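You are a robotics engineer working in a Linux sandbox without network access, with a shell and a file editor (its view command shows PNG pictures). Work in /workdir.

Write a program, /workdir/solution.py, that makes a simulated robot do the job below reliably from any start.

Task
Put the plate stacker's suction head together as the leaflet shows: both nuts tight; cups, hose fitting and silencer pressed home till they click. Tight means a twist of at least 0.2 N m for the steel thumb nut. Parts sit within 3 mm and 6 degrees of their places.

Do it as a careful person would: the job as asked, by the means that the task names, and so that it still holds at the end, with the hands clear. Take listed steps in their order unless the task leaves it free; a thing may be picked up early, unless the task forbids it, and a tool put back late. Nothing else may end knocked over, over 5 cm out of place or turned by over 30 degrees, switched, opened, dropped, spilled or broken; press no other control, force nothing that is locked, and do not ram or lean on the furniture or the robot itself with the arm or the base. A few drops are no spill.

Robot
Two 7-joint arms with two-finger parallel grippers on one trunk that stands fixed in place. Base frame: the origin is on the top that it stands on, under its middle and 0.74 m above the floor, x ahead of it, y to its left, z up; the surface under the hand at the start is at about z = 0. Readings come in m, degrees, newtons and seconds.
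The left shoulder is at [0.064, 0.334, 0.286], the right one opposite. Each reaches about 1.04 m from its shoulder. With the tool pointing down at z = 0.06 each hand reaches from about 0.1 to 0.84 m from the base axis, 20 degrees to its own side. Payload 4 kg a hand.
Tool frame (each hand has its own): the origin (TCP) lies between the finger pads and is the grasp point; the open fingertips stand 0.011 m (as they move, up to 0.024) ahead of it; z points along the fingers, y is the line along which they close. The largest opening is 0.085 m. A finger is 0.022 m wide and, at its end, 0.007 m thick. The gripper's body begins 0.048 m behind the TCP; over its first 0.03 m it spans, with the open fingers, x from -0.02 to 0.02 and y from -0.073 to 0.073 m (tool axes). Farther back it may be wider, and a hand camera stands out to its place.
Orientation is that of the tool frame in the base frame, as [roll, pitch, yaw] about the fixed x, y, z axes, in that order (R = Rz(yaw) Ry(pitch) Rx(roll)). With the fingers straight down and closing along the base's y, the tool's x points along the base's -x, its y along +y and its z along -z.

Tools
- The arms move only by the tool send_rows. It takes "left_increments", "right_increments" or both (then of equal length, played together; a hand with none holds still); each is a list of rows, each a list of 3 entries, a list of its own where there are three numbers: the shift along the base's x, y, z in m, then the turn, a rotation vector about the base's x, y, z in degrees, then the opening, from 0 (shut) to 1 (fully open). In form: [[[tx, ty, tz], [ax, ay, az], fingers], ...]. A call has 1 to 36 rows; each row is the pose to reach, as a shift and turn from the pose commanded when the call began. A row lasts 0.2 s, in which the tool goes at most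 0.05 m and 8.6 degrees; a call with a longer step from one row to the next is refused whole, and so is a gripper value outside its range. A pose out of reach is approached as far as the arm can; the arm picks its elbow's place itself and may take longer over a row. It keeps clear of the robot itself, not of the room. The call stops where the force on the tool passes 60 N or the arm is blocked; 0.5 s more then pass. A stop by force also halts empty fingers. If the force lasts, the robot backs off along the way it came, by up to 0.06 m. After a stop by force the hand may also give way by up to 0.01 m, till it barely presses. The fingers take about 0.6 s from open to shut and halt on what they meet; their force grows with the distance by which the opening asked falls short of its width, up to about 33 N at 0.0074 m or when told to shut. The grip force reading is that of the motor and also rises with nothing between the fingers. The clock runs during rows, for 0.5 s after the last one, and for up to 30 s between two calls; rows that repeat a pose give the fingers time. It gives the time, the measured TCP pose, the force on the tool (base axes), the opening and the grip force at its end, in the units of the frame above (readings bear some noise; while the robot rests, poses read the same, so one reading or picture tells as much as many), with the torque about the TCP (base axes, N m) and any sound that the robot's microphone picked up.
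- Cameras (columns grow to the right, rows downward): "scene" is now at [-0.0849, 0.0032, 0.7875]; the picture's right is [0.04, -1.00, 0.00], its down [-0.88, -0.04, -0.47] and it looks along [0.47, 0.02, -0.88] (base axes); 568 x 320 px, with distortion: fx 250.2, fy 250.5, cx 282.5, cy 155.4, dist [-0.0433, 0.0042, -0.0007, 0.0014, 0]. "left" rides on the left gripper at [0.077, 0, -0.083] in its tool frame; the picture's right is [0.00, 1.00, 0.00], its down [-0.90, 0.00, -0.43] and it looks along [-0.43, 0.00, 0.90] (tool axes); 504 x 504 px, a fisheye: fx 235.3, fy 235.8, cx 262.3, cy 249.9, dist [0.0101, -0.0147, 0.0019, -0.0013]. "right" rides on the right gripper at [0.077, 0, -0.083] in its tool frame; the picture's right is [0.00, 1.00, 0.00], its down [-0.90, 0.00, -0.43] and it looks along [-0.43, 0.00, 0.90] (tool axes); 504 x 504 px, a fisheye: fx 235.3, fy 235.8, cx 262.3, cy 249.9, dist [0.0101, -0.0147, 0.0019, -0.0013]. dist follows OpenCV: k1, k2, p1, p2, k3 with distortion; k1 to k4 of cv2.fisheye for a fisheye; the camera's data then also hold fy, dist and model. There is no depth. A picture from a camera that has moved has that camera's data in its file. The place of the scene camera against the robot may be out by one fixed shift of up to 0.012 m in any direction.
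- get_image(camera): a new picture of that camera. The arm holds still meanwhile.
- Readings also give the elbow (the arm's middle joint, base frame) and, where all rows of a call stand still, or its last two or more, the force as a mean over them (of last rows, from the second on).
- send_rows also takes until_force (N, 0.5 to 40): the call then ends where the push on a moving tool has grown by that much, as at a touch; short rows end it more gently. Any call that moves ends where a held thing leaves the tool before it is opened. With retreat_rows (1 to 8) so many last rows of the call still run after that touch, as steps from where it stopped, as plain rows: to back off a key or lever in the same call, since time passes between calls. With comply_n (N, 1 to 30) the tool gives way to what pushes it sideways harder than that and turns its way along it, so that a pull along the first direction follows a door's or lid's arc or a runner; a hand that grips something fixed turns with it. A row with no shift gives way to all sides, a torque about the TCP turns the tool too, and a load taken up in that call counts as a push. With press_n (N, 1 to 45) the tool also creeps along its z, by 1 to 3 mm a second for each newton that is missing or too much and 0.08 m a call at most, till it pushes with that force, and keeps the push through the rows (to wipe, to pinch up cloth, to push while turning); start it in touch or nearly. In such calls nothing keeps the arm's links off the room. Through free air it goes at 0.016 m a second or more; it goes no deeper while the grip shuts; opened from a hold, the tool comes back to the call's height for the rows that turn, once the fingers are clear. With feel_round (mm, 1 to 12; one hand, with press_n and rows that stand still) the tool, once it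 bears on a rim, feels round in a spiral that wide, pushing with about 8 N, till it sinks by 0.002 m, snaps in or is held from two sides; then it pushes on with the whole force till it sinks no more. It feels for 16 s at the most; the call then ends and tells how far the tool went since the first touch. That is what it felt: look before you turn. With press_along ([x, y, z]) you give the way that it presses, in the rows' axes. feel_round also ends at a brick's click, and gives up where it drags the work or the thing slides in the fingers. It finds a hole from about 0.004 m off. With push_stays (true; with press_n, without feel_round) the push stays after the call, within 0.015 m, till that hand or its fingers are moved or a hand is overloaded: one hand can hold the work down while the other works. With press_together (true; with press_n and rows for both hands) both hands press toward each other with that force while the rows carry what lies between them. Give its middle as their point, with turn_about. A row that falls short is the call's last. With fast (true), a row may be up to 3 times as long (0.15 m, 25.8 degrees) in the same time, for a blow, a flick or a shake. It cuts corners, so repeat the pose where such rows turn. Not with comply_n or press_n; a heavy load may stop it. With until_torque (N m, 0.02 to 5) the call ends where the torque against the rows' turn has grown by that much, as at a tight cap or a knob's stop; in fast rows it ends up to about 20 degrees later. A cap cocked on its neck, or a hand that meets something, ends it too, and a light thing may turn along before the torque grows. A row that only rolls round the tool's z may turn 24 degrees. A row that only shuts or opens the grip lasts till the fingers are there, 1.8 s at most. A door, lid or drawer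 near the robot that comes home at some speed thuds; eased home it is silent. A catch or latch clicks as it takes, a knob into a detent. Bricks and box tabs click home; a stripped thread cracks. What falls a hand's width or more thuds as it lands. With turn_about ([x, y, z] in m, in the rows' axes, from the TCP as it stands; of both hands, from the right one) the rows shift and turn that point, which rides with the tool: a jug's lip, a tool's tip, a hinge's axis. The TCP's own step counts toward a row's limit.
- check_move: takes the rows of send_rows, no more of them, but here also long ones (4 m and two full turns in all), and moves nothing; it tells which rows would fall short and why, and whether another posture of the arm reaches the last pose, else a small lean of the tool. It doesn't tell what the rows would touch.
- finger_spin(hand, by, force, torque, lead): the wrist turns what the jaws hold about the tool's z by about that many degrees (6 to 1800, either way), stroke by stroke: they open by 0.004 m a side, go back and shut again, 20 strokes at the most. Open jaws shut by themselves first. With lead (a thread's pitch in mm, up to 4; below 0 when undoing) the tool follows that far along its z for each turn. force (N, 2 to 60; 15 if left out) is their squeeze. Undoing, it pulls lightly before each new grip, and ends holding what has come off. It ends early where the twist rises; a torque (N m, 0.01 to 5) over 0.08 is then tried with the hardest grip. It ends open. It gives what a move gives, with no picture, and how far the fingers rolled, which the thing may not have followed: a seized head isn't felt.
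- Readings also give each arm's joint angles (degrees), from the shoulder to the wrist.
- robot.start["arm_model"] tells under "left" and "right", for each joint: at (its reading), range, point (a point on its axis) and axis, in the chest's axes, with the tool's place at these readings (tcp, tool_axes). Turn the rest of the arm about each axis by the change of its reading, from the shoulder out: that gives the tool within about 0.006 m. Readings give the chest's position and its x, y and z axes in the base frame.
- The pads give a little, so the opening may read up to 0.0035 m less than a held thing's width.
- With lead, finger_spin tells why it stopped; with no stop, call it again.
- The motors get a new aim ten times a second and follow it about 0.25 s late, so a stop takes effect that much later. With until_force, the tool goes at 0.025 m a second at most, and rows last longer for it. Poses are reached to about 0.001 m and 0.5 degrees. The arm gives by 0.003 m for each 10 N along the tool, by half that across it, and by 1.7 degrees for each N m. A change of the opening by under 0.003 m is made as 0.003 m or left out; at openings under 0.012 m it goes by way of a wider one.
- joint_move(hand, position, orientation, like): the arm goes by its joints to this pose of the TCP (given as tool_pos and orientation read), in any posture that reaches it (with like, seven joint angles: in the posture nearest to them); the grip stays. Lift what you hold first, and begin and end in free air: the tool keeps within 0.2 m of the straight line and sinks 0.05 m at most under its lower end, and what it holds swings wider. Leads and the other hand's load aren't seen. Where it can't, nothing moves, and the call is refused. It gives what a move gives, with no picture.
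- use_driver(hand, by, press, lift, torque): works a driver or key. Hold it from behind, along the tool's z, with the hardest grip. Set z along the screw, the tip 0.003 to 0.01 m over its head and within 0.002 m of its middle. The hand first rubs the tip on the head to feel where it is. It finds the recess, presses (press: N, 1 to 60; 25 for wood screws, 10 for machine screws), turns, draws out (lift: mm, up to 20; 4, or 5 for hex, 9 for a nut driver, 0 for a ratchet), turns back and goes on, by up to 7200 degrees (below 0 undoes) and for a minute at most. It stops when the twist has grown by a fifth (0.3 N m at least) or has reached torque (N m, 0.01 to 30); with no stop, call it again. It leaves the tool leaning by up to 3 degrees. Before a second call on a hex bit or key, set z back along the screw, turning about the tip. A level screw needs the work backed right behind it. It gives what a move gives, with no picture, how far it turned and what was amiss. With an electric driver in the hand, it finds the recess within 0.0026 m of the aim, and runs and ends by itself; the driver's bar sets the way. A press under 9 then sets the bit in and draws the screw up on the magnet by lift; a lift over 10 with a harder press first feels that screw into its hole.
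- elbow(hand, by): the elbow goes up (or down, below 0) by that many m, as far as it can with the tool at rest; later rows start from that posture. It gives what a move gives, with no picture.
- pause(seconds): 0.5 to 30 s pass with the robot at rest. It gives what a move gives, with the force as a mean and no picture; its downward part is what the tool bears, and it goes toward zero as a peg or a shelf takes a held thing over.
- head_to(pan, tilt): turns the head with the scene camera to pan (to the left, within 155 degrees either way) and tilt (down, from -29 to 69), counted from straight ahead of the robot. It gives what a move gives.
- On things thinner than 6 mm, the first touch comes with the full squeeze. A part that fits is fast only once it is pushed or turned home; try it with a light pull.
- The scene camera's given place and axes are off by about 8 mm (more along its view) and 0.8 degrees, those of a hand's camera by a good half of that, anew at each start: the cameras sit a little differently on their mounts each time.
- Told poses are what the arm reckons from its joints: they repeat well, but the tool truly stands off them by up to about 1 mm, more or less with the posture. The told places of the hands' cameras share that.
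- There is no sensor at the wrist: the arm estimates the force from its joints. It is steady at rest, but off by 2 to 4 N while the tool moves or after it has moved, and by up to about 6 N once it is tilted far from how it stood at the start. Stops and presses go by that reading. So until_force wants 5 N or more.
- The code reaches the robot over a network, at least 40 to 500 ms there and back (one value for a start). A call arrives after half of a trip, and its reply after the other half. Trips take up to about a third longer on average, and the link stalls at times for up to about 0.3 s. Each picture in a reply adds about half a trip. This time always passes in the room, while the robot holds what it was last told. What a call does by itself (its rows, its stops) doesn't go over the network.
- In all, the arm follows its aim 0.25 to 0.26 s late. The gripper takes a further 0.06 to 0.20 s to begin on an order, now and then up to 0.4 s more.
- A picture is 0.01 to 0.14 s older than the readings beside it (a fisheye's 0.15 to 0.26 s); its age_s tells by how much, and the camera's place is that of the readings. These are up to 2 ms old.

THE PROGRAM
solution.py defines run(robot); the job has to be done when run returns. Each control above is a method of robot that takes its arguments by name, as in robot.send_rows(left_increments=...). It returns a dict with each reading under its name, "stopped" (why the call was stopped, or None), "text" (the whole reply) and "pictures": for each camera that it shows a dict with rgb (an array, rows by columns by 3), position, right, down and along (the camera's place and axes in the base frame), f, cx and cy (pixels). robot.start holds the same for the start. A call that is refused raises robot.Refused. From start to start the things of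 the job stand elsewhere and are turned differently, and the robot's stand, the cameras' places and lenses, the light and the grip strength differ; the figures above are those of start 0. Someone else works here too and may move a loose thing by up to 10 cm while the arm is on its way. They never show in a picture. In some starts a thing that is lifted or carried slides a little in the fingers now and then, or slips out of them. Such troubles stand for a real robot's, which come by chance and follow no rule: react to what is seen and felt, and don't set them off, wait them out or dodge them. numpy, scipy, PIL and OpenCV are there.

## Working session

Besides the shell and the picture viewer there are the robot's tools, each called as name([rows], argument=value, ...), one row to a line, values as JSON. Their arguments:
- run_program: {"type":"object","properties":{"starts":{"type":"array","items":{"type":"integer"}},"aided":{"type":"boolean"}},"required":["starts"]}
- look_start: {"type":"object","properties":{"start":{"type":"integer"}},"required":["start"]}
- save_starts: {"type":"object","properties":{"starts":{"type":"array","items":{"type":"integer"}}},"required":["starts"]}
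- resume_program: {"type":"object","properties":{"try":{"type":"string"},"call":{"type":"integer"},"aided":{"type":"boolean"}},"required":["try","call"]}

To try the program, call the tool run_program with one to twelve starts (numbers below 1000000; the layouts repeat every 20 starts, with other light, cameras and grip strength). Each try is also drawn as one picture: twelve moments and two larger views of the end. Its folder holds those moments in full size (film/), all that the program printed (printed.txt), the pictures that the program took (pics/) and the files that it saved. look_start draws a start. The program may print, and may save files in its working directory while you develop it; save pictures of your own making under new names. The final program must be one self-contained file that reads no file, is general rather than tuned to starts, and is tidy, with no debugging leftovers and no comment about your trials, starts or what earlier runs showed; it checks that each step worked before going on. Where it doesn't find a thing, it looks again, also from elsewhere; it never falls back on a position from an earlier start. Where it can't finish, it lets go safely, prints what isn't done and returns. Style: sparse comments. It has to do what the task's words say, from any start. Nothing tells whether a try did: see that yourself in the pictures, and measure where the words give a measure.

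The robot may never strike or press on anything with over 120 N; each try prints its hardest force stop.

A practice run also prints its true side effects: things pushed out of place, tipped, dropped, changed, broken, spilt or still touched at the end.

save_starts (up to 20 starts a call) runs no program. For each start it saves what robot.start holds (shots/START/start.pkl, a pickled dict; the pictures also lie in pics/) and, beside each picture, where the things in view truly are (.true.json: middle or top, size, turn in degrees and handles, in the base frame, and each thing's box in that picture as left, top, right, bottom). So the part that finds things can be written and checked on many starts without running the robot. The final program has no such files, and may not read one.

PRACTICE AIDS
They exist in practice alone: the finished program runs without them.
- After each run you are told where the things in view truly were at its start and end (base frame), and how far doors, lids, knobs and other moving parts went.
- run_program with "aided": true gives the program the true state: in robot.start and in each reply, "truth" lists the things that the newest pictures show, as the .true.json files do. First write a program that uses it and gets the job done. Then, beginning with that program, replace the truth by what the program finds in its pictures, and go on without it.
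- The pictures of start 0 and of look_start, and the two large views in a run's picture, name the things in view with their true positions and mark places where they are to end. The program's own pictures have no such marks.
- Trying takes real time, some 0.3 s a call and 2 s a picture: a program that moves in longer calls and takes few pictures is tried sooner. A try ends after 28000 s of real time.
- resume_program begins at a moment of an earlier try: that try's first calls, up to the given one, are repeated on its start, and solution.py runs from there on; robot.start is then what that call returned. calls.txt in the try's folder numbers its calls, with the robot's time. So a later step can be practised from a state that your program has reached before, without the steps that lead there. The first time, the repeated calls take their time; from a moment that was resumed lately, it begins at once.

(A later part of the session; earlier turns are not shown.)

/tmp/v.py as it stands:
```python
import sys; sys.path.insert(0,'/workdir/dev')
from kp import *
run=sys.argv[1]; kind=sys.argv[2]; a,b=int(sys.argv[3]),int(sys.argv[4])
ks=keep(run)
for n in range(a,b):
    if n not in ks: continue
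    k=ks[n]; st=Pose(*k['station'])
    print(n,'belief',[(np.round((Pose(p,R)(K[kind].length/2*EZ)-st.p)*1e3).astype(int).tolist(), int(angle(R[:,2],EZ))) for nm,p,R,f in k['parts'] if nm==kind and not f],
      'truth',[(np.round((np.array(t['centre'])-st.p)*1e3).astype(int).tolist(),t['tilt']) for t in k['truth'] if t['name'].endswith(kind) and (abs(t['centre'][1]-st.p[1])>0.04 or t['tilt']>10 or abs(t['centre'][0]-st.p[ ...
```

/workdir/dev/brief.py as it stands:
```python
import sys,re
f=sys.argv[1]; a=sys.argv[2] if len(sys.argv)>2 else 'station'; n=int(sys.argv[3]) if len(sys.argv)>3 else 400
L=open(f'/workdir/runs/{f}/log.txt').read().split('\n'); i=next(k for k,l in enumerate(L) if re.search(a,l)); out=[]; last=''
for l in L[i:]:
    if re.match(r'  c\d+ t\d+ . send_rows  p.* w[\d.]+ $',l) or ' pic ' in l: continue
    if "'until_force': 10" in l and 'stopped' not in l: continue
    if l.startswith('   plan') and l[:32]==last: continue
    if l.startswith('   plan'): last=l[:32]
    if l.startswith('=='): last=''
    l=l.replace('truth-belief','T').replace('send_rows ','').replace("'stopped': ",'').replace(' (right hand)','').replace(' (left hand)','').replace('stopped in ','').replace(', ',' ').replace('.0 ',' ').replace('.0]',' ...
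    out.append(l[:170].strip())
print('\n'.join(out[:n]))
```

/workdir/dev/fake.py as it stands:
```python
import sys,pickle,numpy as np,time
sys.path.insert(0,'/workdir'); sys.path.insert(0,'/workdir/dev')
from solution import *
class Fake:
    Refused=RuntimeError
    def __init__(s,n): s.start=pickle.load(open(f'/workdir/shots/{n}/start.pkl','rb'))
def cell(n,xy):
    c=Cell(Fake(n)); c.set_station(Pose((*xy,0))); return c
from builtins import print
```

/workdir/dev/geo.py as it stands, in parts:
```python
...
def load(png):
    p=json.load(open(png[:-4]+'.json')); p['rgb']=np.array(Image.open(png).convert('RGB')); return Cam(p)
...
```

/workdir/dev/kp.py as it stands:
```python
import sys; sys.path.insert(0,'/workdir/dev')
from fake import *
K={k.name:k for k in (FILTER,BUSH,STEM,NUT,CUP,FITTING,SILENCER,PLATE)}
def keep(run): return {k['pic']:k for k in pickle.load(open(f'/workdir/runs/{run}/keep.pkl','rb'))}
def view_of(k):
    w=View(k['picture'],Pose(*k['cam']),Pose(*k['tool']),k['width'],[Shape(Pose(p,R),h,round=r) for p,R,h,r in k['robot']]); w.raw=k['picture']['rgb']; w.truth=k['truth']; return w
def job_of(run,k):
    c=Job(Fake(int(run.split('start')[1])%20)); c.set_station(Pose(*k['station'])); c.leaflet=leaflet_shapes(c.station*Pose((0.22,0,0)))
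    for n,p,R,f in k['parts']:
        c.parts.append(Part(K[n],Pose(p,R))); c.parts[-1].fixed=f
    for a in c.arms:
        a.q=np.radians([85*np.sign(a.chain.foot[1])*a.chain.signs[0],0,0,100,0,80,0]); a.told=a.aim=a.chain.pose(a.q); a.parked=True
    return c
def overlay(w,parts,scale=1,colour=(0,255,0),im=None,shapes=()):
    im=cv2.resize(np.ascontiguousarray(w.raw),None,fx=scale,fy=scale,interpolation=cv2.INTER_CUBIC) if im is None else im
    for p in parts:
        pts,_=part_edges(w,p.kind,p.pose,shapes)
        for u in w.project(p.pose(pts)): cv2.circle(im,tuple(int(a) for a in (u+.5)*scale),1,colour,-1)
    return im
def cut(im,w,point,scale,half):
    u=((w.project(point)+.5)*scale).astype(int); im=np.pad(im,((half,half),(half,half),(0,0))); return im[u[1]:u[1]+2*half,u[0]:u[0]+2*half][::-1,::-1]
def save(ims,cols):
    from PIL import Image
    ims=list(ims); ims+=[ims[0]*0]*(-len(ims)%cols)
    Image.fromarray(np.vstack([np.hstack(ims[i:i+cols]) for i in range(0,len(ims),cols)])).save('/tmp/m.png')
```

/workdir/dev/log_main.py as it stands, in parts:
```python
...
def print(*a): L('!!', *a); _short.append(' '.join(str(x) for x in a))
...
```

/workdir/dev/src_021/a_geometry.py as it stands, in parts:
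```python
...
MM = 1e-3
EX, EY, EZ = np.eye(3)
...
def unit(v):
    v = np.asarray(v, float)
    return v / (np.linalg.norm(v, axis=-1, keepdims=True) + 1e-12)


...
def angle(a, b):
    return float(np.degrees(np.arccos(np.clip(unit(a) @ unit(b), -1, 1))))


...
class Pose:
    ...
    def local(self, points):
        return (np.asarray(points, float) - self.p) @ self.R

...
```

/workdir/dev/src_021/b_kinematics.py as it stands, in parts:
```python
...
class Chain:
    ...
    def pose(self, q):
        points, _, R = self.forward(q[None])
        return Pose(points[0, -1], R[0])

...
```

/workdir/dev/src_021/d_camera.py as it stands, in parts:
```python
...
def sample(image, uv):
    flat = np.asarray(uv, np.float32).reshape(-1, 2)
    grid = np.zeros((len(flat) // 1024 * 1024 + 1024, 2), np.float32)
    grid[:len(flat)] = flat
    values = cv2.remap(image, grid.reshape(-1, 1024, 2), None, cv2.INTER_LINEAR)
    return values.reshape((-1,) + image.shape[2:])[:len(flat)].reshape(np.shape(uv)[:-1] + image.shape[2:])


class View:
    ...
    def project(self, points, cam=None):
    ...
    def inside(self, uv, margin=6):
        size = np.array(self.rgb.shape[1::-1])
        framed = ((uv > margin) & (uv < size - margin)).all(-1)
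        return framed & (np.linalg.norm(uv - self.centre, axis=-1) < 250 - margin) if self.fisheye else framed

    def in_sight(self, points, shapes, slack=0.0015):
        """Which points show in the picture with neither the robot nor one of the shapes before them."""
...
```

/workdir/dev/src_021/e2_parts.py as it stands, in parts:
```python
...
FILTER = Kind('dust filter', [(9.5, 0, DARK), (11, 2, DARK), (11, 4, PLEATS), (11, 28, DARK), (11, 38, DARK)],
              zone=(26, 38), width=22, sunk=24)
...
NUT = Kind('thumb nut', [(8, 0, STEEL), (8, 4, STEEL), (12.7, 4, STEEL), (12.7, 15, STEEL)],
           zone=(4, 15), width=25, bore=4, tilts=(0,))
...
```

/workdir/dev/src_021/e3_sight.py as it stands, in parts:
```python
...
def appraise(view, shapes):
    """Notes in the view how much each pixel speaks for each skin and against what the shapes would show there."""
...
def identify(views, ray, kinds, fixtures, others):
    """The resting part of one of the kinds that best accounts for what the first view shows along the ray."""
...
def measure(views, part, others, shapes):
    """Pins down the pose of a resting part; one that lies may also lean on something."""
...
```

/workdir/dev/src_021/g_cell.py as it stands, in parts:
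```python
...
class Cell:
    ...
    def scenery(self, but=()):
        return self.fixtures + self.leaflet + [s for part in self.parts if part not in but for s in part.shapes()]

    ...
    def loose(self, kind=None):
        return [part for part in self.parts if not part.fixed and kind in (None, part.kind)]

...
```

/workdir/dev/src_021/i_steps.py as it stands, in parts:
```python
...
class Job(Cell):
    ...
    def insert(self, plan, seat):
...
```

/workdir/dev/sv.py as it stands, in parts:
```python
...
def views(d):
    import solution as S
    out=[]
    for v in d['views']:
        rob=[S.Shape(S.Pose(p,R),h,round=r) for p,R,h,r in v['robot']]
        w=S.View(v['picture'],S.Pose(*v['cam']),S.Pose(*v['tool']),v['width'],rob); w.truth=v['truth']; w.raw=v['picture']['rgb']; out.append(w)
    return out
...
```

View /tmp/m.png

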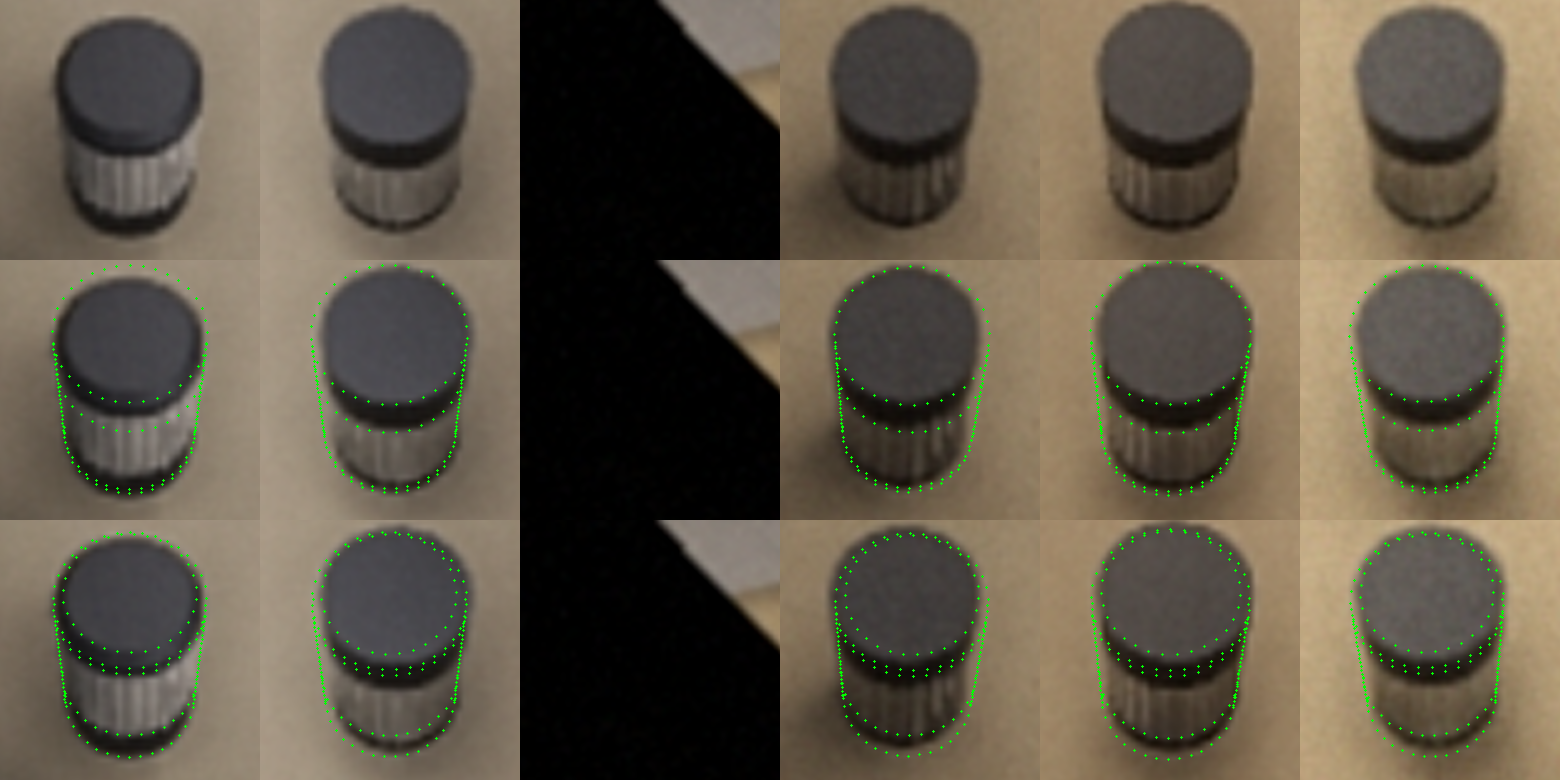

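```bash
cd /workdir; python dev/brief.py 021_start4 'DROP dust' 12 | cut -c1-140; python dev/brief.py 021_start2 'DROP keeper' 14 | cut -c1-140;  python dev/brief.py 021_start13 'DROP keeper' 14 | cut -c1-140; cat > /tmp/v5.py <<'E'
import sys; sys.path.insert(0,'/workdir/dev')
from kp import *
ims=[]
for run,pt,a,b,sc in eval(sys.argv[1]):
    ks=keep(run); pt=np.array(pt)*1e-3; row=[]
    for n in sorted([n for n in range(a,b) if n in ks],key=lambda n: np.linalg.norm(ks[n]['cam'][0]-ks[n]['station'][0]-pt)):
        w=view_of(ks[n]); p=ks[n]['station'][0]+pt
        if w.in_sight(p[None],[])[0] and len(row)<4: row.append(cut(overlay(w,[],sc),w,p,sc,170)); print(n,end=' ')
    print(); ims+=row+[np.zeros((340,340,3),np.uint8)]*(4-len(row))
save(ims,4)
E
grep -n 'DROP\|FAILED' -A3 runs/021_start{2,4,10}/log.txt | grep 'pic\|DROP\|FAILED' | cut -c10-80 | grep -A1 'keeper\|dust\|stem'; grep '^station' runs/021_start{2,4,10}/log.txt | cut -c1-70
```

```text
## DROP dust filter 0.83 [35.3 -62.8 140.7]
!! dust filter: it slipped out of the fingers
!! dust filter: none was found that can be taken
## FAILED dust filter
== guide bush [17 36 29] cpu 36
plan right seat tilt 0 short 0 low 24.5 open 36 cost 0.2
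measured guide bush [-115.2 66.9 15.7] tilt 0 share 0.84  T [-0.7 -1.1 0.3] tilt 0
in hand T [-1 0.1 0.1] tilt 0
c97 t217 r {until_force: 8} p[17.3 36.3 77.5] F[-2 -0 3] w21.1
left -0.4
shows True 0.85 [0.2 0.4 -0.8] T [-0.7 0.7 0] tilt 0
== guide bush [17 -36 29] cpu 37
## DROP keeper plate 0.61 [64 71 189.6]
!! keeper plate: it slipped out of the fingers
measured keeper plate [89.2 80.8 3.8] tilt 1 share 0.56  T [-0.1 -0.1 4.2] tilt 175
plan left drag tilt 0 short 0 low 0 open 0 cost 0.1 onward 20 to [135.2 34.9 0.8] [-0. -0.  1.]
measured keeper plate [89.1 80.9 4.1] tilt 1 share 0.51  T [0.1 -0.1 3.9] tilt 175
c325 t674 l {until_force: 8} p[89.1 81.1 35.6] F[-1 -1 1] w0 {row 13: F}
!! keeper plate: the fingertips did not meet its top
measured keeper plate [89.4 81.3 3.6] tilt 0 share 0.58  T [-0.2 -0.5 4.4] tilt 175
measured keeper plate [90 80.1 4.2] tilt 0 share 0.47  T [-0.8 0.7 3.8] tilt 175
c337 t699 l {until_force: 8} p[90.2 79.7 35.4] F[-1 -2 2] w0 {row 12: F}
!! keeper plate: the fingertips did not meet its top
measured keeper plate [89.3 81 3.9] tilt 0 share 0.5  T [-0.1 -0.3 4.1] tilt 175
measured keeper plate [89.3 80.5 3.7] tilt 0 share 0.51  T [-0.1 0.2 4.3] tilt 175
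c349 t725 l {until_force: 8} p[89 80.5 35.7] F[-0 -0 2] w0 {row 12: F}
## DROP keeper plate 0.13 [87.9 200 131]
c488 t1006 r  p[87.8 199.8 130.8] F[1 0 -2] w68 {heard: thud}
!! keeper plate: it slipped out of the fingers
measured keeper plate [87.7 199.7 15] tilt 1 share 0.54  T [0.1 -2.1 0] tilt 7
plan right seat tilt 0 short 0 low 1 open 70 cost 0.2
measured keeper plate [85.5 198.4 3.6] tilt 0 share 0.48  T [2.3 -0.7 11.4] tilt 7
plan None
!! keeper plate: there is no way to take it
measured keeper plate [87.6 199.8 14.7] tilt 1 share 0.55  T [0.1 -2.2 0.3] tilt 7
plan right seat tilt 0 short 0 low 1 open 70 cost 0.6
measured keeper plate [87.4 199.2 15.3] tilt 2 share 0.54  T [0.4 -1.5 -0.3] tilt 7
in hand T [-1 -2.3 -0.3] tilt 5
## OFF -0.5 -0.2
c518 t1080 r {until_force: 8} p[0.9 0.5 88.3] F[1 2 4] w56
start2/log.txt:34:## DROP dust filter 0.07 [-111.7, -251.1, 114.6]
start2/log.txt:171:## DROP plunger stem 0.98 [16.5, 36.6, 152.8]
start2/log.txt:194:## DROP plunger stem 0.43 [38.5, 81.4, 188.2]
start2/log.txt:306:## DROP keeper plate 0.61 [64.0, 71.0, 189.6]
start2/log.txt:419:## FAILED keeper plate
start4/log.txt:29:## DROP dust filter 0.83 [35.3, -62.8, 140.7]
start4/log.txt:52:## FAILED dust filter
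start4/log.txt:109:## DROP guide bush 0.23 [-45.1, 137.8, 107.3]
--
start10/log.txt:29:## DROP dust filter 0.44 [118.6, -57.7, 117.2]
start10/log.txt:161:## DROP plunger stem -0.17 [3.2, 216.6, 117.3]
start10/log.txt:198:## DROP plunger stem 1.03 [17.5, -35.5, 151.9]
start10/log.txt:221:## DROP plunger stem 0.27 [14.7, 188.8, 184.5]
start10/log.txt:260:## FAILED plunger stem
start10/log.txt-263-  c293 pic 70 right
start10/log.txt:338:## FAILED plunger stem
start10/log.txt:370:## FAILED keeper plate
runs/021_start2/log.txt:station [289.8, 60.2, -0.0] [[0.0, 0.0, 0.1], 
runs/021_start4/log.txt:station [289.9, 60.2, 0.0] [[0.0, 0.0, -0.2], 
runs/021_start10/log.txt:station [239.8, -89.7, -0.0] [[0.0, 0.0, 0.2]
```

```bash
cd /workdir; sed -n 306,312p runs/021_start2/log.txt | grep pic; sed -n 29,52p runs/021_start4/log.txt | grep pic | tr '\n' ' '; python /tmp/v.py 021_start4 'dust filter' 11 30 | head -8;  python /tmp/v.py 021_start10 'plunger stem' 48 72 | awk 'NR%3==0';  python /tmp/v.py 021_start10 'keeper plate' 85 120 | awk 'NR%5==0'
```

```text
  c317 pic 53 left
  c50 pic 11 right   c52 pic 12 right   c54 pic 13 right   c56 pic 14 right   c58 pic 15 right   c60 pic 16 right   c62 pic 17 right   c64 pic 18 right   c66 pic 19 right   c68 pic 20 right   c70 pic 21 right   c72 pic 22 right   c75 pic 23 right   c77 pic 24 right   c80 pic 25 right 11 belief [] truth [([200, -62, 11], 90)]
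12 belief [] truth [([200, -62, 11], 90)]
13 belief [] truth [([200, -62, 11], 90)]
14 belief [] truth [([200, -62, 11], 90)]
15 belief [] truth [([200, -62, 11], 90)]
16 belief [] truth [([200, -62, 11], 90)]
17 belief [] truth [([200, -62, 11], 90)]
18 belief [] truth [([200, -62, 11], 90)]
50 belief [([15, 164, 8], 96)] truth [([16, 159, 25], 45), ([5, 217, 39], 0)]
53 belief [] truth [([16, 159, 25], 45), ([5, 217, 39], 0)]
56 belief [([11, 160, 8], 96)] truth [([16, 159, 25], 45), ([5, 217, 39], 0)]
59 belief [([13, 167, 8], 96)] truth [([16, 159, 25], 45), ([5, 217, 39], 0)]
62 belief [([13, 167, 8], 96)] truth [([16, 159, 25], 45), ([5, 217, 39], 0)]
65 belief [] truth [([16, 159, 25], 45), ([5, 217, 39], 0)]
68 belief [] truth [([16, 159, 25], 45), ([5, 217, 39], 0)]
71 belief [] truth [([16, 159, 25], 45), ([5, 217, 39], 0)]
89 belief [] truth [([100, 260, 15], 0)]
94 belief [] truth [([100, 260, 15], 0)]
99 belief [] truth [([100, 260, 15], 0)]
104 belief [] truth [([100, 260, 15], 0)]
109 belief [] truth [([100, 260, 15], 0)]
114 belief [] truth [([100, 260, 15], 0)]
119 belief [] truth [([100, 260, 15], 0)]
```

```bash
cd /workdir; python /tmp/v5.py "[('021_start4',(200,-62,11),11,26,3),('021_start2',(89,80,8),53,70,1),('021_start10',(16,159,25),50,66,3),('021_start1',(450,-400,8),86,125,2)]"; sed -n 338,346p runs/021_start10/log.txt | cut -c1-120
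```

```text
11 14 21 12 
58 64 61 55 
52 50 54 53 
119 122 118 121 
## FAILED plunger stem
  c502 t1026 l send_rows  p[-100.8, 169.7, 253.3] F[1.0, -1.0, -1.0] w85.3 
== keeper plate [0.0, 0.0, 67.0] cpu 136
   plan left seat tilt 0 short 0.0 low 1.0 open 70 cost 0.1
  c503 t1027 l send_rows  p[-100.9, 169.7, 253.1] F[1.0, -1.0, -1.0] w70.6 
  c505 pic 138 left
   measured keeper plate [99.9, 260.2, 14.8] tilt 0 share 0.95  truth-belief [0.3, -0.5, 0.2] tilt 0
   plan left seat tilt 0 short 0.0 low 1.0 open 70 cost 0.1
  c507 t1032 l send_rows  p[99.6, 260.2, 62.8] F[1.0, -1.0, 0.0] w70.6 
```

View /tmp/m.png

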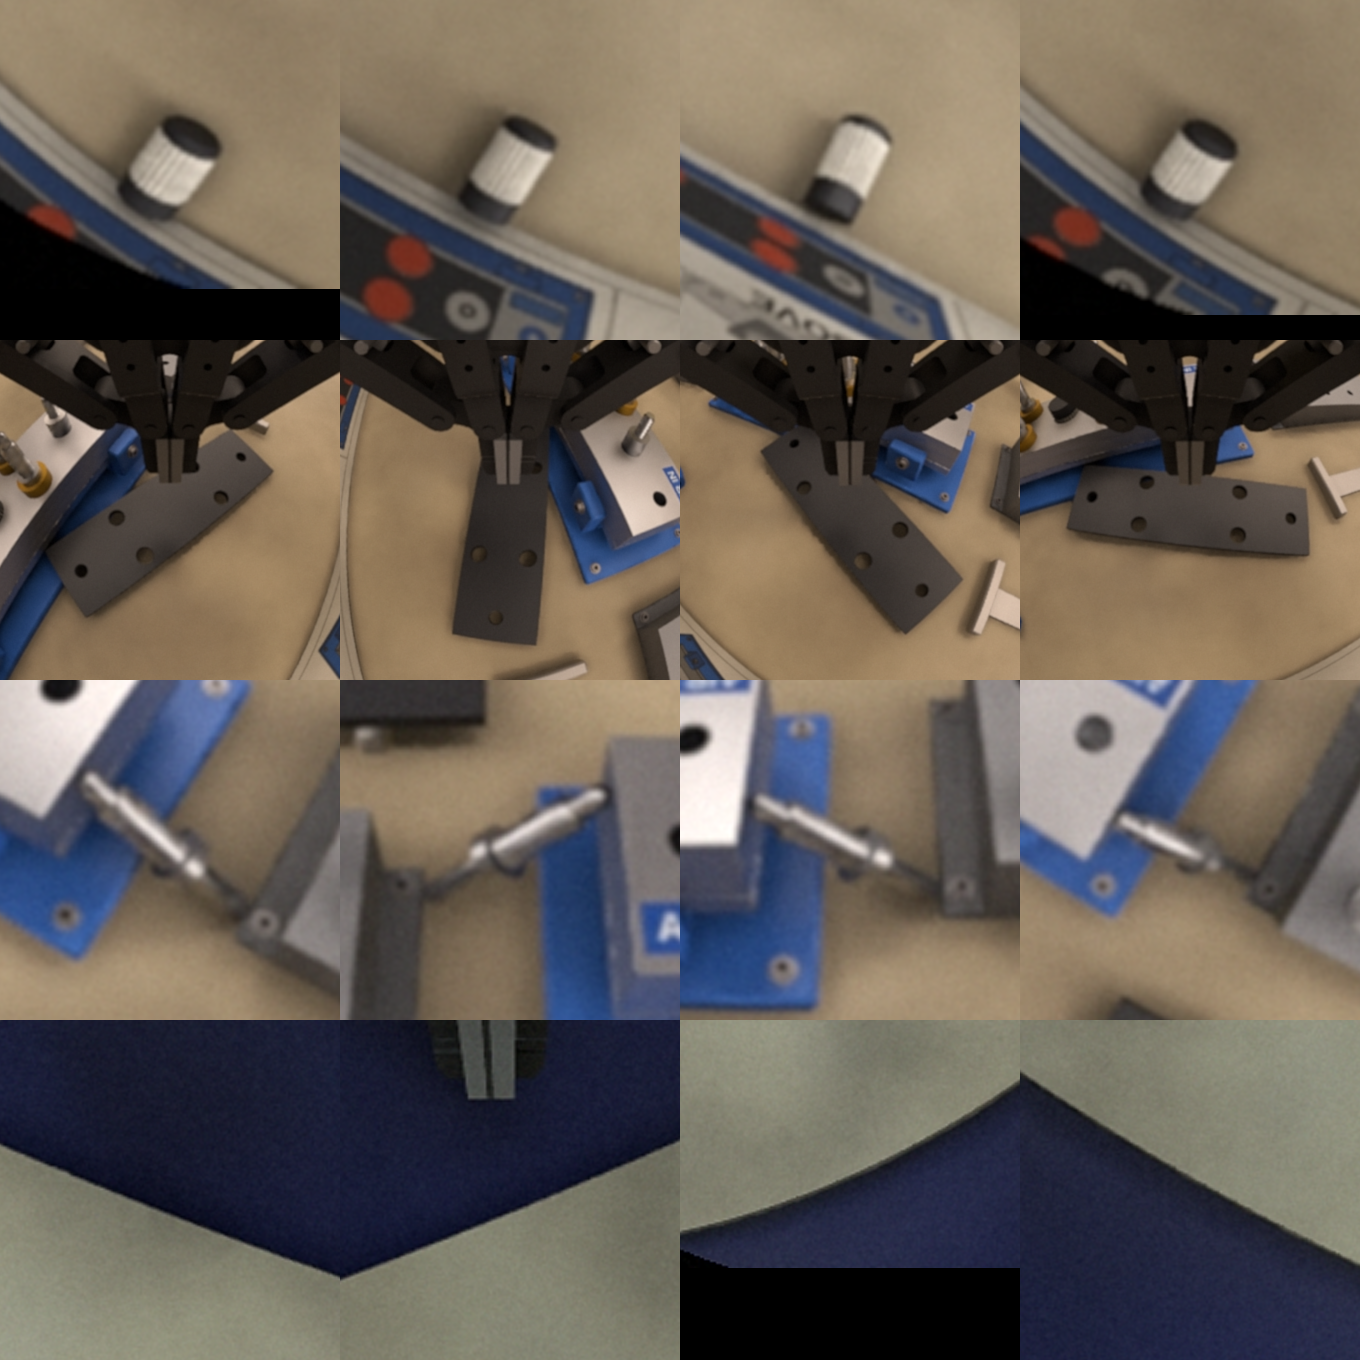

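```bash
cd /workdir; sed -n 346,372p runs/021_start10/log.txt | grep -v ' pic ' | cut -c1-150; cat src/c_shapes.py | sed -n 60,157p
```

```text
  c507 t1032 l send_rows  p[99.6, 260.2, 62.8] F[1.0, -1.0, 0.0] w70.6 
  c508 t1035 l send_rows {'until_force': 10} p[100.1, 260.1, 32.7] F[2.0, 0.0, 2.0] w70.6 
  c509 t1036 l send_rows  p[100.2, 260.0, 33.0] F[2.0, 0.0, 1.0] w70.6 
  c510 t1038 l send_rows  p[100.2, 260.1, 33.0] F[2.0, 1.0, 2.0] w56.2 
!! keeper plate: it slipped out of the fingers
  c511 t1040 l send_rows  p[100.2, 260.4, 116.1] F[1.0, -0.0, -0.0] w0.0 
  c513 t1044 l send_rows  p[100.4, 297.1, 168.1] F[1.0, -0.0, -0.0] w85.3 
!! keeper plate: none was found that can be taken
  c546 t1123 l send_rows  p[134.7, -73.0, 201.4] F[1.0, -1.0, 1.0] w85.3 
## FAILED keeper plate
!! Stopped: DEV: not found.
  c547 t1125 l send_rows  p[134.3, -72.9, 241.7] F[2.0, -2.0, 0.0] w85.3 


def clearance(shapes, points, radii=0.0, enough=0.03):
    """Least gap between the shapes and each set of spheres; points has the shape (sets, spheres, 3)."""
    radii = np.broadcast_to(radii, points.shape[:-1])
    gaps = np.full(points.shape[:-1], enough)
    low, high = points.min((0, 1)), points.max((0, 1))
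    for shape in shapes:
        reach = np.abs(shape.pose.R) @ shape.half + shape.pad + enough
        a, b = shape.pose.p - reach, shape.pose.p + reach
        if (a > high + radii.max()).any() or (b < low - radii.max()).any():
            continue
        near = (points[..., 2] - radii < b[2]) & (points[..., 1] + radii > a[1]) & (points[..., 1] - radii < b[1])
        gaps[near] = np.minimum(gaps[near], shape.distance(points[near]) - radii[near])
    return gaps.min(-1)


def fingertip(width):
    """How far the fingertips stand ahead of the TCP."""
    return np.sqrt(0.0575 ** 2 - (width / 2 - 0.0057) ** 2) - 0.033


def gripper_shapes(width):
    """The pads first, then the linkage and the palm, in tool axes."""
    h, tip = width / 2 / MM, fingertip(width) / MM
    swing = 0.8 * (1 - h / 42.5) - 0.13
    crank = (30.6 + 31.8 * np.cos(swing), -83 + 31.8 * np.sin(swing))
    pads = [block((-11, 11), (h, h + 7), (tip - 38, tip)), block((-9, 9), (h + 7, h + 12.5), (tip - 38, tip - 6))]
    links = [block((-14, 14), (h + 1, h + 16), (tip - 52, tip - 38))]
    knee = (h + 25.5, tip - 50.5)
    for a, b, wide in (((13.2, -77), (h + 7.5, tip - 44), 19.5), (crank, knee, 18), ((h + 9, tip - 41), knee, 14)):
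        a, b = np.array([0, *a]) * MM, np.array([0, *b]) * MM
        along = unit(b - a)
        pose = Pose((a + b) / 2, np.column_stack([EX, np.cross(along, EX), along]))
        links.append(Shape(pose, [wide * MM, 0.0065, np.linalg.norm(b - a) / 2 + 0.004]))
    half_turn = Pose(R=about_z(180))
    return (pads + [s.placed(half_turn) for s in pads],
            links + [s.placed(half_turn) for s in links] + [block((-20, 20), (-25, 25), (-100, -48))])


@functools.lru_cache(64)
def gripper_spheres(width):
    pads, links = gripper_shapes(width)
    groups = [(s.surface(0.0056), 0.0) for s in pads] + [(s.surface(0.014), 0.002) for s in links]
    groups += [([(0, y, -0.082) for y in (-0.028, 0.028)], 0.022),
               (circle((0, 0, -0.086), 0.053, 24)[0], 0.002), (circle((0, 0, -0.103), 0.037, 10)[0], 0.017),
               ([(0, 0, -0.138)], 0.054), ([(0, 0, z) for z in np.arange(-0.17, -0.31, -0.022)], 0.044),
               ([(0.084, 0, -0.1)], 0.028), ([(0.053, 0, -0.112)], 0.02),
               ([(0.056, y, -0.158) for y in (-0.03, 0, 0.03)], 0.027)]
    return np.vstack([g for g, _ in groups]), np.concatenate([np.full(len(g), r) for g, r in groups])


def limb_spheres(points):
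    """Spheres along the upper arm and the forearm, from joint points of shape (n, 8, 3)."""
    upper, fore = np.linspace(0.35, 1, 8)[:, None], np.linspace(0.1, 1, 9)[:, None]
    centres = [points[:, 1:2] * (1 - upper) + points[:, 3:4] * upper, points[:, 3:4] * (1 - fore) + points[:, 5:6] * fore]
    return np.concatenate(centres, 1), np.r_[np.full(8, 0.06), np.linspace(0.06, 0.05, 9)]


POST = [rod((0, 0, 0), (0, 0, 0.09), 0.055, pad=0.003), block((-130, 66), (-28, 28), (88, 107), pad=0.004),
        rod((0, 0, 0.1), (-0.11, 0, 0.8), 0.03, pad=0.01)]
BEHIND_POST = block((-900, -100), (-1, 1), (0, 1200))
UNSEEN = [block((-2000, 2000), (-2000, 2000), (-100, 120)), block((400, 2000), (-2000, 2000), (0, 230)),
          block((650, 2000), (-2000, 2000), (0, 2000))]

# The station in its own frame: the origin is on the table under the middle of the manifold bar.
BAR_TOP = 0.052
PLATE_SEAT = 0.067
PLATE_TOP = 0.073
STUD_TOP = 0.0855
BORES = [(x, y) for x in (0.017, -0.017) for y in (0.036, -0.036)]
STUDS = [(0.0, 0.078), (0.0, -0.078)]
AIR_IN, EXHAUST = (0.0, 0.119), (0.0, -0.119)
PLATE_REST = Pose((0.1, 0.26, 0.012), about_z(90))
STEM_RACK = [(0.004, 0.217 + 0.042 * k, 0.006) for k in range(4)]
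TABLE_TOP = block((-360, 460), (-620, 620), (-100, 0), TABLE)
FIXTURES = [
    TABLE_TOP,
    block((-400, 480), (620, 2000), (-100, 10)),
    block((475, 600), (-2000, 2000), (-100, 1500)),
    block((-52, 52), (-150, 150), (0, 8), BLUE),
    block((-32, 32), (-135, 135), (8, 52), STEEL),
    block((-64, 24), (196, 364), (0, 32), STEEL), block((-64, 24), (184, 376), (0, 4), STEEL),
    block((-64, 24), (-364, -196), (0, 20), STEEL), block((-64, 24), (-376, -184), (0, 4), STEEL),
    block((68, 132), (200, 208), (0, 12), STEEL), block((68, 132), (312, 320), (0, 12), STEEL),
    block((90, 110), (208, 312), (0, 4), STEEL), block((68, 132), (200, 320), (-1, 0.1), STEEL),
    block((-32, -14), (99, 135), (51, 52.1)), block((-32, -14), (-135, -99), (51, 52.1)),
    *[block((-44, 44), (y - 14, y + 14), (8, 38), BLUE) for y in (-99, 99)],
    *[rod((-0.049, y, 0.023), (0.049, y, 0.023), 0.005, STEEL) for y in (-0.099, 0.099)],
    *[rod((x, y, BAR_TOP), (x, y, top), r, STEEL) for x, y in STUDS for top, r in ((PLATE_SEAT, 0.008), (STUD_TOP, 0.004))],
]


def leaflet_shapes(pose, spare=0.0):
    """The leaflet and the stand behind it; pose is the middle of its lower edge."""
    face = pose * Pose(R=turn(np.radians(30) * EY))
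    half = 210 + spare / MM
    return [block((0, 150), (-half, half), (0, 300), pad=0.006 + spare).placed(face)]
```

```bash
cd /workdir
python - <<'E'
import sys; sys.path.insert(0,'/workdir/dev')
from kp import *
k=keep('021_start10')[52]
for t in k['truth']:
    if 'stem' in t['name'] or 'plate' in t['name']: print(t)
print([t['name'] for t in k['truth']])
k=keep('021_start2')[58]
for t in k['truth']:
    if 'keeper' in t['name']: print(t)
k=keep('021_start4')[12]
for t in k['truth']:
    if 'filter' in t['name'] or 'leaf' in t['name']: print(t)
print(k['station'])
E
grep -h 'slipped out' -B1 runs/0{19,20}_start*/log.txt | grep -v '^--' | cut -c1-170 | head -40
```

```text
{'name': 'plunger stem', 'centre': [0.256, 0.069, 0.025], 'size': [0.016, 0.016, 0.065], 'yaw': -141.0, 'tilt': 45, 'foot_top_z': [-0.006, 0.056]}
{'name': 'plunger stem', 'centre': [0.257, -0.126, 0.068], 'size': [0.016, 0.016, 0.065], 'yaw': -137.0, 'tilt': 0, 'foot_top_z': [0.035, 0.1]}
{'name': 'plunger stem', 'centre': [0.257, -0.053, 0.068], 'size': [0.016, 0.016, 0.065], 'yaw': -75.0, 'tilt': 0, 'foot_top_z': [0.035, 0.1]}
{'name': 'plunger stem', 'centre': [0.245, 0.127, 0.039], 'size': [0.016, 0.016, 0.065], 'yaw': -91.0, 'tilt': 0, 'foot_top_z': [0.006, 0.071]}
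{'name': 'keeper plate', 'centre': [0.34, 0.17, 0.015], 'size': [0.188, 0.056, 0.006], 'yaw': -90.0, 'tilt': 0, 'foot_top_z': [0.012, 0.018]}
['guide bush', 'plunger stem', 'guide bush', 'plunger stem', 'guide bush', 'plunger stem', 'guide bush', 'plunger stem', 'dust filter', 'keeper plate', 'suction cup', 'suction cup', 'suction cup', 'suction cup', 'steel thumb nut', 'steel thumb nut']
{'name': 'keeper plate', 'centre': [0.379, 0.141, 0.008], 'size': [0.188, 0.056, 0.006], 'yaw': -111.0, 'tilt': 175, 'foot_top_z': [0.0, 0.016]}
{'name': 'dust filter', 'centre': [0.49, -0.002, 0.011], 'size': [0.022, 0.022, 0.038], 'yaw': 90.0, 'tilt': 90, 'foot_top_z': [-0.003, 0.025]}
(array([0.28993667, 0.06021545, 0.        ]), array([[ 0.99998637, -0.00522144,  0.        ],
       [ 0.00522144,  0.99998637,  0.        ],
       [ 0.        ,  0.        ,  1.        ]]))
  c44 t98 r send_rows  p[-95.0, -53.1, 100.8] F[2.0, 1.0, -2.0] w21.1 
!! dust filter: it slipped out of the fingers
  c264 t520 l send_rows  p[3.3, 343.7, 116.4] F[0.0, -1.0, -1.0] w10.1 
!! plunger stem: it slipped out of the fingers
  c77 t164 r send_rows  p[-63.8, 85.5, 48.8] F[-0.0, 0.0, 1.0] w20.4 
!! guide bush: it slipped out of the fingers
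  c396 t1191 l send_rows  p[117.7, 9.3, 27.3] F[3.0, -2.0, -2.0] w15.6 
!! hose fitting: it slipped out of the fingers
  c308 t816 l send_rows  p[-2.5, 77.9, 107.4] F[-1.0, -0.0, 1.0] w24.9 
!! thumb nut: it slipped out of the fingers
  c104 t229 l send_rows  p[-136.5, 44.8, 98.8] F[1.0, 0.0, -0.0] w20.3 
!! guide bush: it slipped out of the fingers
  c400 t843 l send_rows  p[92.9, -96.4, 28.0] F[1.0, 0.0, 0.0] w25.7 
!! thumb nut: it slipped out of the fingers
  c749 t5027 r send_rows  p[156.6, -162.8, 27.8] F[1.0, 3.0, -3.0] w24.2 {'stops so far': '1, the hardest at 84 N'}
!! thumb nut: it slipped out of the fingers
  c1021 t8371 r send_rows  p[114.1, -141.2, 28.1] F[1.0, 2.0, -1.0] w24.2 {'stops so far': '2, the hardest at 84 N'}
!! thumb nut: it slipped out of the fingers
  c1080 t8496 r send_rows  p[-150.2, 50.5, 78.0] F[2.0, 2.0, -3.0] w25.7 {'stops so far': '2, the hardest at 84 N'}
!! thumb nut: it slipped out of the fingers
  c106 t230 l send_rows  p[-136.3, 44.5, 98.1] F[1.0, -1.0, 0.0] w20.3 
!! guide bush: it slipped out of the fingers
  c360 t1006 l send_rows  p[123.9, 127.3, 78.7] F[0.0, 0.0, -1.0] w25.6 
!! thumb nut: it slipped out of the fingers
  c550 t1462 l send_rows  p[126.1, 24.0, 28.0] F[1.0, -0.0, 1.0] w26.0 
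!! thumb nut: it slipped out of the fingers
  c567 t1490 l send_rows  p[137.2, 24.1, 78.1] F[1.0, -0.0, -0.0] w25.3 
!! thumb nut: it slipped out of the fingers
```

```bash
cd /workdir; grep -h -B2 -A3 'hardest at 84' runs/020_start12/log.txt | head -12 | cut -c1-200; sed -n 1,58p src/c_shapes.py; cat dev/fake.py dev/base.py | head -40; cat build.sh; sed -n 1,30p src/a_geometry.py
```

```text
  c662 t4181 r send_rows  p[-0.6, 77.5, 102.2] F[1.0, 3.0, -2.0] w35.9 {'right hand out of reach, approached as far as the arm can': "row 23 (row 23: the arm would meet the robot's body; short by 0.0 
   plan right seat tilt 0 short 0.0 low 4.0 open 39 cost 0.3
  c663 t4183 r joint_mov  p[7.6, 70.6, 96.7] F[-1.0, 7.0, -0.0] w37.4 {'stopped': 'stopped (right hand): the force on the tool passed its limit at 84 N (the readings are from after the stop)', 'stops 
!! thumb nut: stopped (right hand): the force on the tool passed its limit at 84 N (the readings are from after the stop); the commanded pose is now the measured one
  c664 t4184 r send_rows  p[8.5, 68.3, 135.9] F[-1.0, 2.0, -2.0] w36.7 {'stops so far': '1, the hardest at 84 N'}
  c665 t4187 r joint_mov  p[-39.4, 21.3, 99.7] F[1.0, 1.0, -2.0] w36.7 {'stops so far': '1, the hardest at 84 N'}
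  c666 t4190 r joint_mov  p[-31.8, 143.4, 160.8] F[1.0, 3.0, -2.0] w36.7 {'stops so far': '1, the hardest at 84 N'}
  c667 t4191 r send_rows  p[-31.5, 141.9, 160.1] F[0.0, 2.0, -2.0] w85.0 {'stops so far': '1, the hardest at 84 N'}
  c668 pic 97 right
   shows True 0.96 [0.5, 0.3, -1.4] truth-belief [-0.1, -0.3, -0.5] tilt 180
  c669 t4193 r send_rows  p[-31.5, 142.0, 160.1] F[0.0, 2.0, -2.0] w37.1 {'stops so far': '1, the hardest at 84 N'}
  c670 t4195 r joint_mov  p[0.0, 77.8, 152.9] F[2.0, 1.0, -4.0] w37.1 {'stops so far': '1, the hardest at 84 N'}


# ---------------------------------------------------------------- shapes of the robot and the station

TABLE, STEEL, DARK, PLEATS, BRASS, BRONZE, BLUE, RED, SHADE, OTHER = range(10)


class Shape:
    """A box, or a cylinder about its z axis when round. A pad widens it for collision checks."""

    def __init__(self, pose, half, skin=OTHER, round=False, pad=0.0):
        self.pose, self.half, self.skin, self.round, self.pad = pose, np.array(half, float), skin, round, pad

    def placed(self, pose):
        return Shape(pose * self.pose, self.half, self.skin, self.round, self.pad)

    def distance(self, points):
        d = np.abs(self.pose.local(points))
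        if self.round:
            d = np.stack([np.hypot(d[..., 0], d[..., 1]), d[..., 2]], -1) - self.half[1:]
        else:
            d = d - self.half
        return np.linalg.norm(np.maximum(d, 0), axis=-1) + np.minimum(d.max(-1), 0) - self.pad

    def hit(self, origin, rays):
        """How far each ray runs before it meets the shape."""
        o, d = self.pose.local(origin), rays @ self.pose.R + 1e-12
        a, b = (-self.half - o) / d, (self.half - o) / d
        near, far = np.minimum(a, b).max(-1), np.maximum(a, b).min(-1)
        if self.round:
            k = d[..., 0] ** 2 + d[..., 1] ** 2
            mid = -(d[..., :2] @ o[:2]) / k
            span = mid ** 2 - (o[:2] @ o[:2] - self.half[0] ** 2) / k
            root = np.sqrt(np.maximum(span, 0))
            near, far = np.maximum(near, mid - root), np.minimum(far, mid + root)
        return np.where((near < far) & (near > 0), near, np.inf)

    def surface(self, spacing):
        counts = np.ceil(2 * self.half / spacing).astype(int) + 1
        grid = np.stack(np.meshgrid(*[np.linspace(-1, 1, n) for n in counts]), -1).reshape(-1, 3)
        grid = grid[np.abs(grid).max(1) == 1]
        if self.round:
            grid[:, :2] /= np.maximum(np.hypot(grid[:, :1], grid[:, 1:2]), 1)
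        return self.pose(grid * self.half)


def block(x, y, z, skin=OTHER, pad=0.0):
    """A box from its ranges in mm."""
    ranges = np.array([x, y, z]) * MM
    return Shape(Pose(ranges.mean(1)), np.ptp(ranges, axis=1) / 2, skin, pad=pad)


def rod(a, b, radius, skin=OTHER, pad=0.0):
    a, b = np.array(a, float), np.array(b, float)
    return Shape(Pose((a + b) / 2, frame_of(b - a)), [radius, radius, np.linalg.norm(b - a) / 2], skin, True, pad)


def top_of(shape):
import sys,pickle,numpy as np,time
sys.path.insert(0,'/workdir'); sys.path.insert(0,'/workdir/dev')
from solution import *
class Fake:
    Refused=RuntimeError
    def __init__(s,n): s.start=pickle.load(open(f'/workdir/shots/{n}/start.pkl','rb'))
def cell(n,xy):
    c=Cell(Fake(n)); c.set_station(Pose((*xy,0))); return c
from builtins import print
import numpy as np
from scipy.spatial.transform import Rotation as Rot

def ori(yaw=0.0, tilt=0.0):
    return Rot.from_euler('z', yaw, degrees=True) * Rot.from_euler('y', -tilt, degrees=True) * Rot.from_euler('xyz', [180, 0, 180], degrees=True)

class Arm:
    def __init__(s, robot, hand):
        s.robot, s.hand = robot, hand
        s.sync(robot.start)
        s.g = min(1.0, robot.start[hand + '_grip_width'] / 0.085)
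    def sync(s, r):
        s.p = np.array(r[s.hand + '_tool_pos']); s.R = Rot.from_euler('xyz', r[s.hand + '_orientation'], degrees=True)
    def go(s, p=None, R=None, g=None, step=0.04, hold=0, **kw):
        p = s.p if p is None else np.array(p, float); R = s.R if R is None else R
        if g is not None: s.g = g
        d = p - s.p; rv = (R * s.R.inv()).as_rotvec(degrees=True)
        n = int(max(1, np.ceil(np.linalg.norm(d) / step), np.ceil(np.linalg.norm(rv) / 8)))
        rows = [[list(map(float, d * k / n)), list(map(float, rv * k / n)), s.g] for k in range(1, n + 1)]
        rows += [rows[-1]] * hold
        r = s.robot.send_rows(**{s.hand + '_increments': rows}, **kw)
        if r['stopped']: s.sync(r); print('STOP', r['stopped'])
        else: s.p, s.R = p, R
        s.last = r
        return r
    def cam_at(s, c, R):
        return s.go(np.array(c) - R.apply([0.077, 0, -0.083]), R, hold=1)
#!/bin/bash
cd /workdir && cat src/*.py "$@" > solution.py && python -c "import solution"
"""Assembles the plate stacker's suction head in the order of its leaflet."""
import collections
import contextlib
import functools
import itertools

import cv2
import numpy as np
from scipy.optimize import least_squares
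from scipy.sparse.csgraph import dijkstra
from scipy.spatial.transform import Rotation

MM = 1e-3
EX, EY, EZ = np.eye(3)
CAMERA_AT = np.array([0.077, 0.0, -0.083])
DOWN = np.diag([-1.0, 1.0, -1.0])


class Trouble(Exception):
    """A step did not work out; it may be tried again."""


class Refusal(Trouble):
    """The robot would not make a move."""


def unit(v):
    v = np.asarray(v, float)
    return v / (np.linalg.norm(v, axis=-1, keepdims=True) + 1e-12)
```

```bash
cd /workdir; cat > dev/cases.py <<'E'
"""Collects (run, kind, centre, tilt, pics) for parts at rest; pickles small copies of the views."""
import sys,glob; sys.path.insert(0,'/workdir/dev')
from kp import *
out=[]; rng=np.random.default_rng(0)
for f in sorted(glob.glob(f'/workdir/runs/{sys.argv[1]}_start*/keep.pkl')):
    run=f.split('/')[-2]; ks=keep(run); groups=[]
    for n,k in ks.items():
        if n<10 or not k['truth'] or k['held']: continue
        w=view_of(k); st=Pose(*k['station'])
        for t in k['truth']:
            name=t['name'].replace('steel ',''); c=np.array(t['centre'])
            if name not in K or np.linalg.norm(c-w.cam.p)>0.29 or not w.inside(w.project(c),30) or not w.in_sight(c[None],[])[0]: continue
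            if any(f and nm==name and np.linalg.norm(Pose(p,R)(K[nm].length/2*EZ)-c)<0.008 for nm,p,R,f in k['parts']): continue
            g=next((g for g in groups if g['name']==name and np.linalg.norm(g['c']-c)<0.0018 and abs(g['tilt']-t['tilt'])<5 and abs(g['yaw']-t['yaw'])<8),None)
            if not g: g=dict(run=run,name=name,c=c,tilt=t['tilt'],yaw=t['yaw'],pics=[],local=st.local(c)); groups.append(g)
            g['pics'].append(n)
    for g in groups:
        kind=K[g['name']]; l=g['local']
        plain=g['tilt']<2 and (abs(l[2]-kind.length/2)<0.002 or (abs(l[1])>0.2 and abs(l[1])<0.36 and -0.05<l[0]<0.11))
        if len(g['pics'])<2 or plain and (kind not in (NUT,FILTER) or len(g['pics'])<3): continue
        chosen=[]
        def ray(n): return unit(g['c']-ks[n]['cam'][0])
        for _ in range(4):
            rest=[n for n in g['pics'] if n not in chosen]
            if rest: chosen.append(min(rest,key=lambda n: np.linalg.norm(g['c']-ks[n]['cam'][0])+0.15*sum(max(0,1-angle(ray(n),ray(m))/25) for m in chosen)))
        g['plain']=plain; g['ks']=[ks[n] for n in chosen]; g['pics']=chosen; out.append(g)
    del ks
for i,g in enumerate(out): pickle.dump(g,open(f'/tmp/cases/{sys.argv[1]}_{i:03d}.pkl','wb'))
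print(collections.Counter((g['name'],'plain' if g['plain'] else int(round(g['tilt']/30)*30)) for g in out))
E
mkdir -p /tmp/cases; ./build.sh; (python dev/cases.py 020 & python dev/cases.py 021; wait); du -sh /tmp/cases; df -h /tmp /workdir | tail -2
```

```text
Counter({('thumb nut', 'plain'): 29, ('plunger stem', 90): 21, ('dust filter', 90): 10, ('suction cup', 60): 9, ('suction cup', 0): 9, ('guide bush', 90): 8, ('suction cup', 180): 5, ('thumb nut', 90): 5, ('guide bush', 0): 4, ('dust filter', 'plain'): 3, ('guide bush', 180): 3, ('hose fitting', 90): 3, ('plunger stem', 0): 3, ('dust filter', 180): 2, ('plunger stem', 60): 1, ('keeper plate', 0): 1, ('thumb nut', 0): 1, ('keeper plate', 180): 1, ('guide bush', 60): 1, ('thumb nut', 180): 1})
Counter({('thumb nut', 'plain'): 15, ('thumb nut', 90): 7, ('thumb nut', 180): 6, ('guide bush', 0): 4, ('hose fitting', 90): 3, ('guide bush', 90): 3, ('keeper plate', 0): 2, ('plunger stem', 120): 1, ('keeper plate', 30): 1})
398M	/tmp/cases
/dev/vda        252G  7.3G   74G   9% /
/dev/vda        252G  7.3G   74G   9% /
```

```bash
cd /workdir; cat > dev/cs.py <<'E'
import sys,glob; sys.path.insert(0,'/workdir/dev')
from kp import *
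def cases(test=lambda g: True, pat='*'):
    for f in sorted(glob.glob(f'/tmp/cases/{pat}.pkl')):
        g=pickle.load(open(f,'rb')); g['id']=f[11:-4]
        if test(g): yield g
def setup(g):
    k=g['ks'][0]; job=job_of(g['run'],k); job.parts=[p for p in job.parts if p.fixed and np.linalg.norm(p.middle-g['c'])>0.008 or not p.fixed and np.linalg.norm(p.middle-g['c'])>0.03]
    return job,[view_of(k) for k in g['ks']]
E
cat > /tmp/ff.py <<'E'
import sys; sys.path.insert(0,'/workdir/dev')
from cs import *
prof=[];ims=[]
for g in cases(lambda g:g['name']=='dust filter' and abs(g['tilt']-90)<3):
    job,views=setup(g); views=[appraise(v,job.scenery(job.loose())) for v in views]
    p=identify(views,unit(g['c']-views[0].cam.p),[FILTER],job.scenery(job.loose()),job.loose())
    s=measure(views,p,job.loose(),job.scenery()); print(g['id'],np.round((p.middle-g['c'])*1e3,1),round(angle(p.pose.axis,EZ)),round(s,2))
    v=views[0]; up=unit(v.cam.p-p.middle); up=unit(up-p.pose.axis*(up@p.pose.axis))
    z=np.arange(-4,43,.25)*MM; side=np.cross(up,p.pose.axis); a=np.arange(-14,14,.25)*MM
    pts=p.pose.p+z[:,None,None]*p.pose.axis+a[None,:,None]*side+np.sqrt(np.maximum(0.011**2-a**2,0))[None,:,None]*up
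    im=np.uint8(sample(np.float32(v.raw),v.project(pts)))[::-1].copy()
    for h in range(0,41,10): im[int((43-h)*4)-1,:12]=(0,255,0)
    im[int((43-38)*4)-1,-12:]=(255,0,0)
    ims.append(cv2.resize(im,None,fx=2,fy=2))
save(ims,5)
E
python /tmp/ff.py
```

```text
021_005 [-0.7  0.9 -1.9] 90 0.79
021_028 [ 0.4  0.1 -0.7] 89 0.75
021_030 [-1.6 -0.3 -1.9] 90 0.81
021_031 [-0.7 -0.3 -0.4] 90 0.74
021_055 [-1.1  0.8 -1.5] 90 0.79
021_056 [-0.1 -0.5  0. ] 90 0.73
021_079 [-0.7 -0.3 -1.6] 90 0.75
021_080 [-0.1  0.7 -1.7] 90 0.76
021_085 [-0.1 -0.2  0.7] 97 0.6
021_115 [ 1.3 -0.3 -2. ] 90 0.77
```

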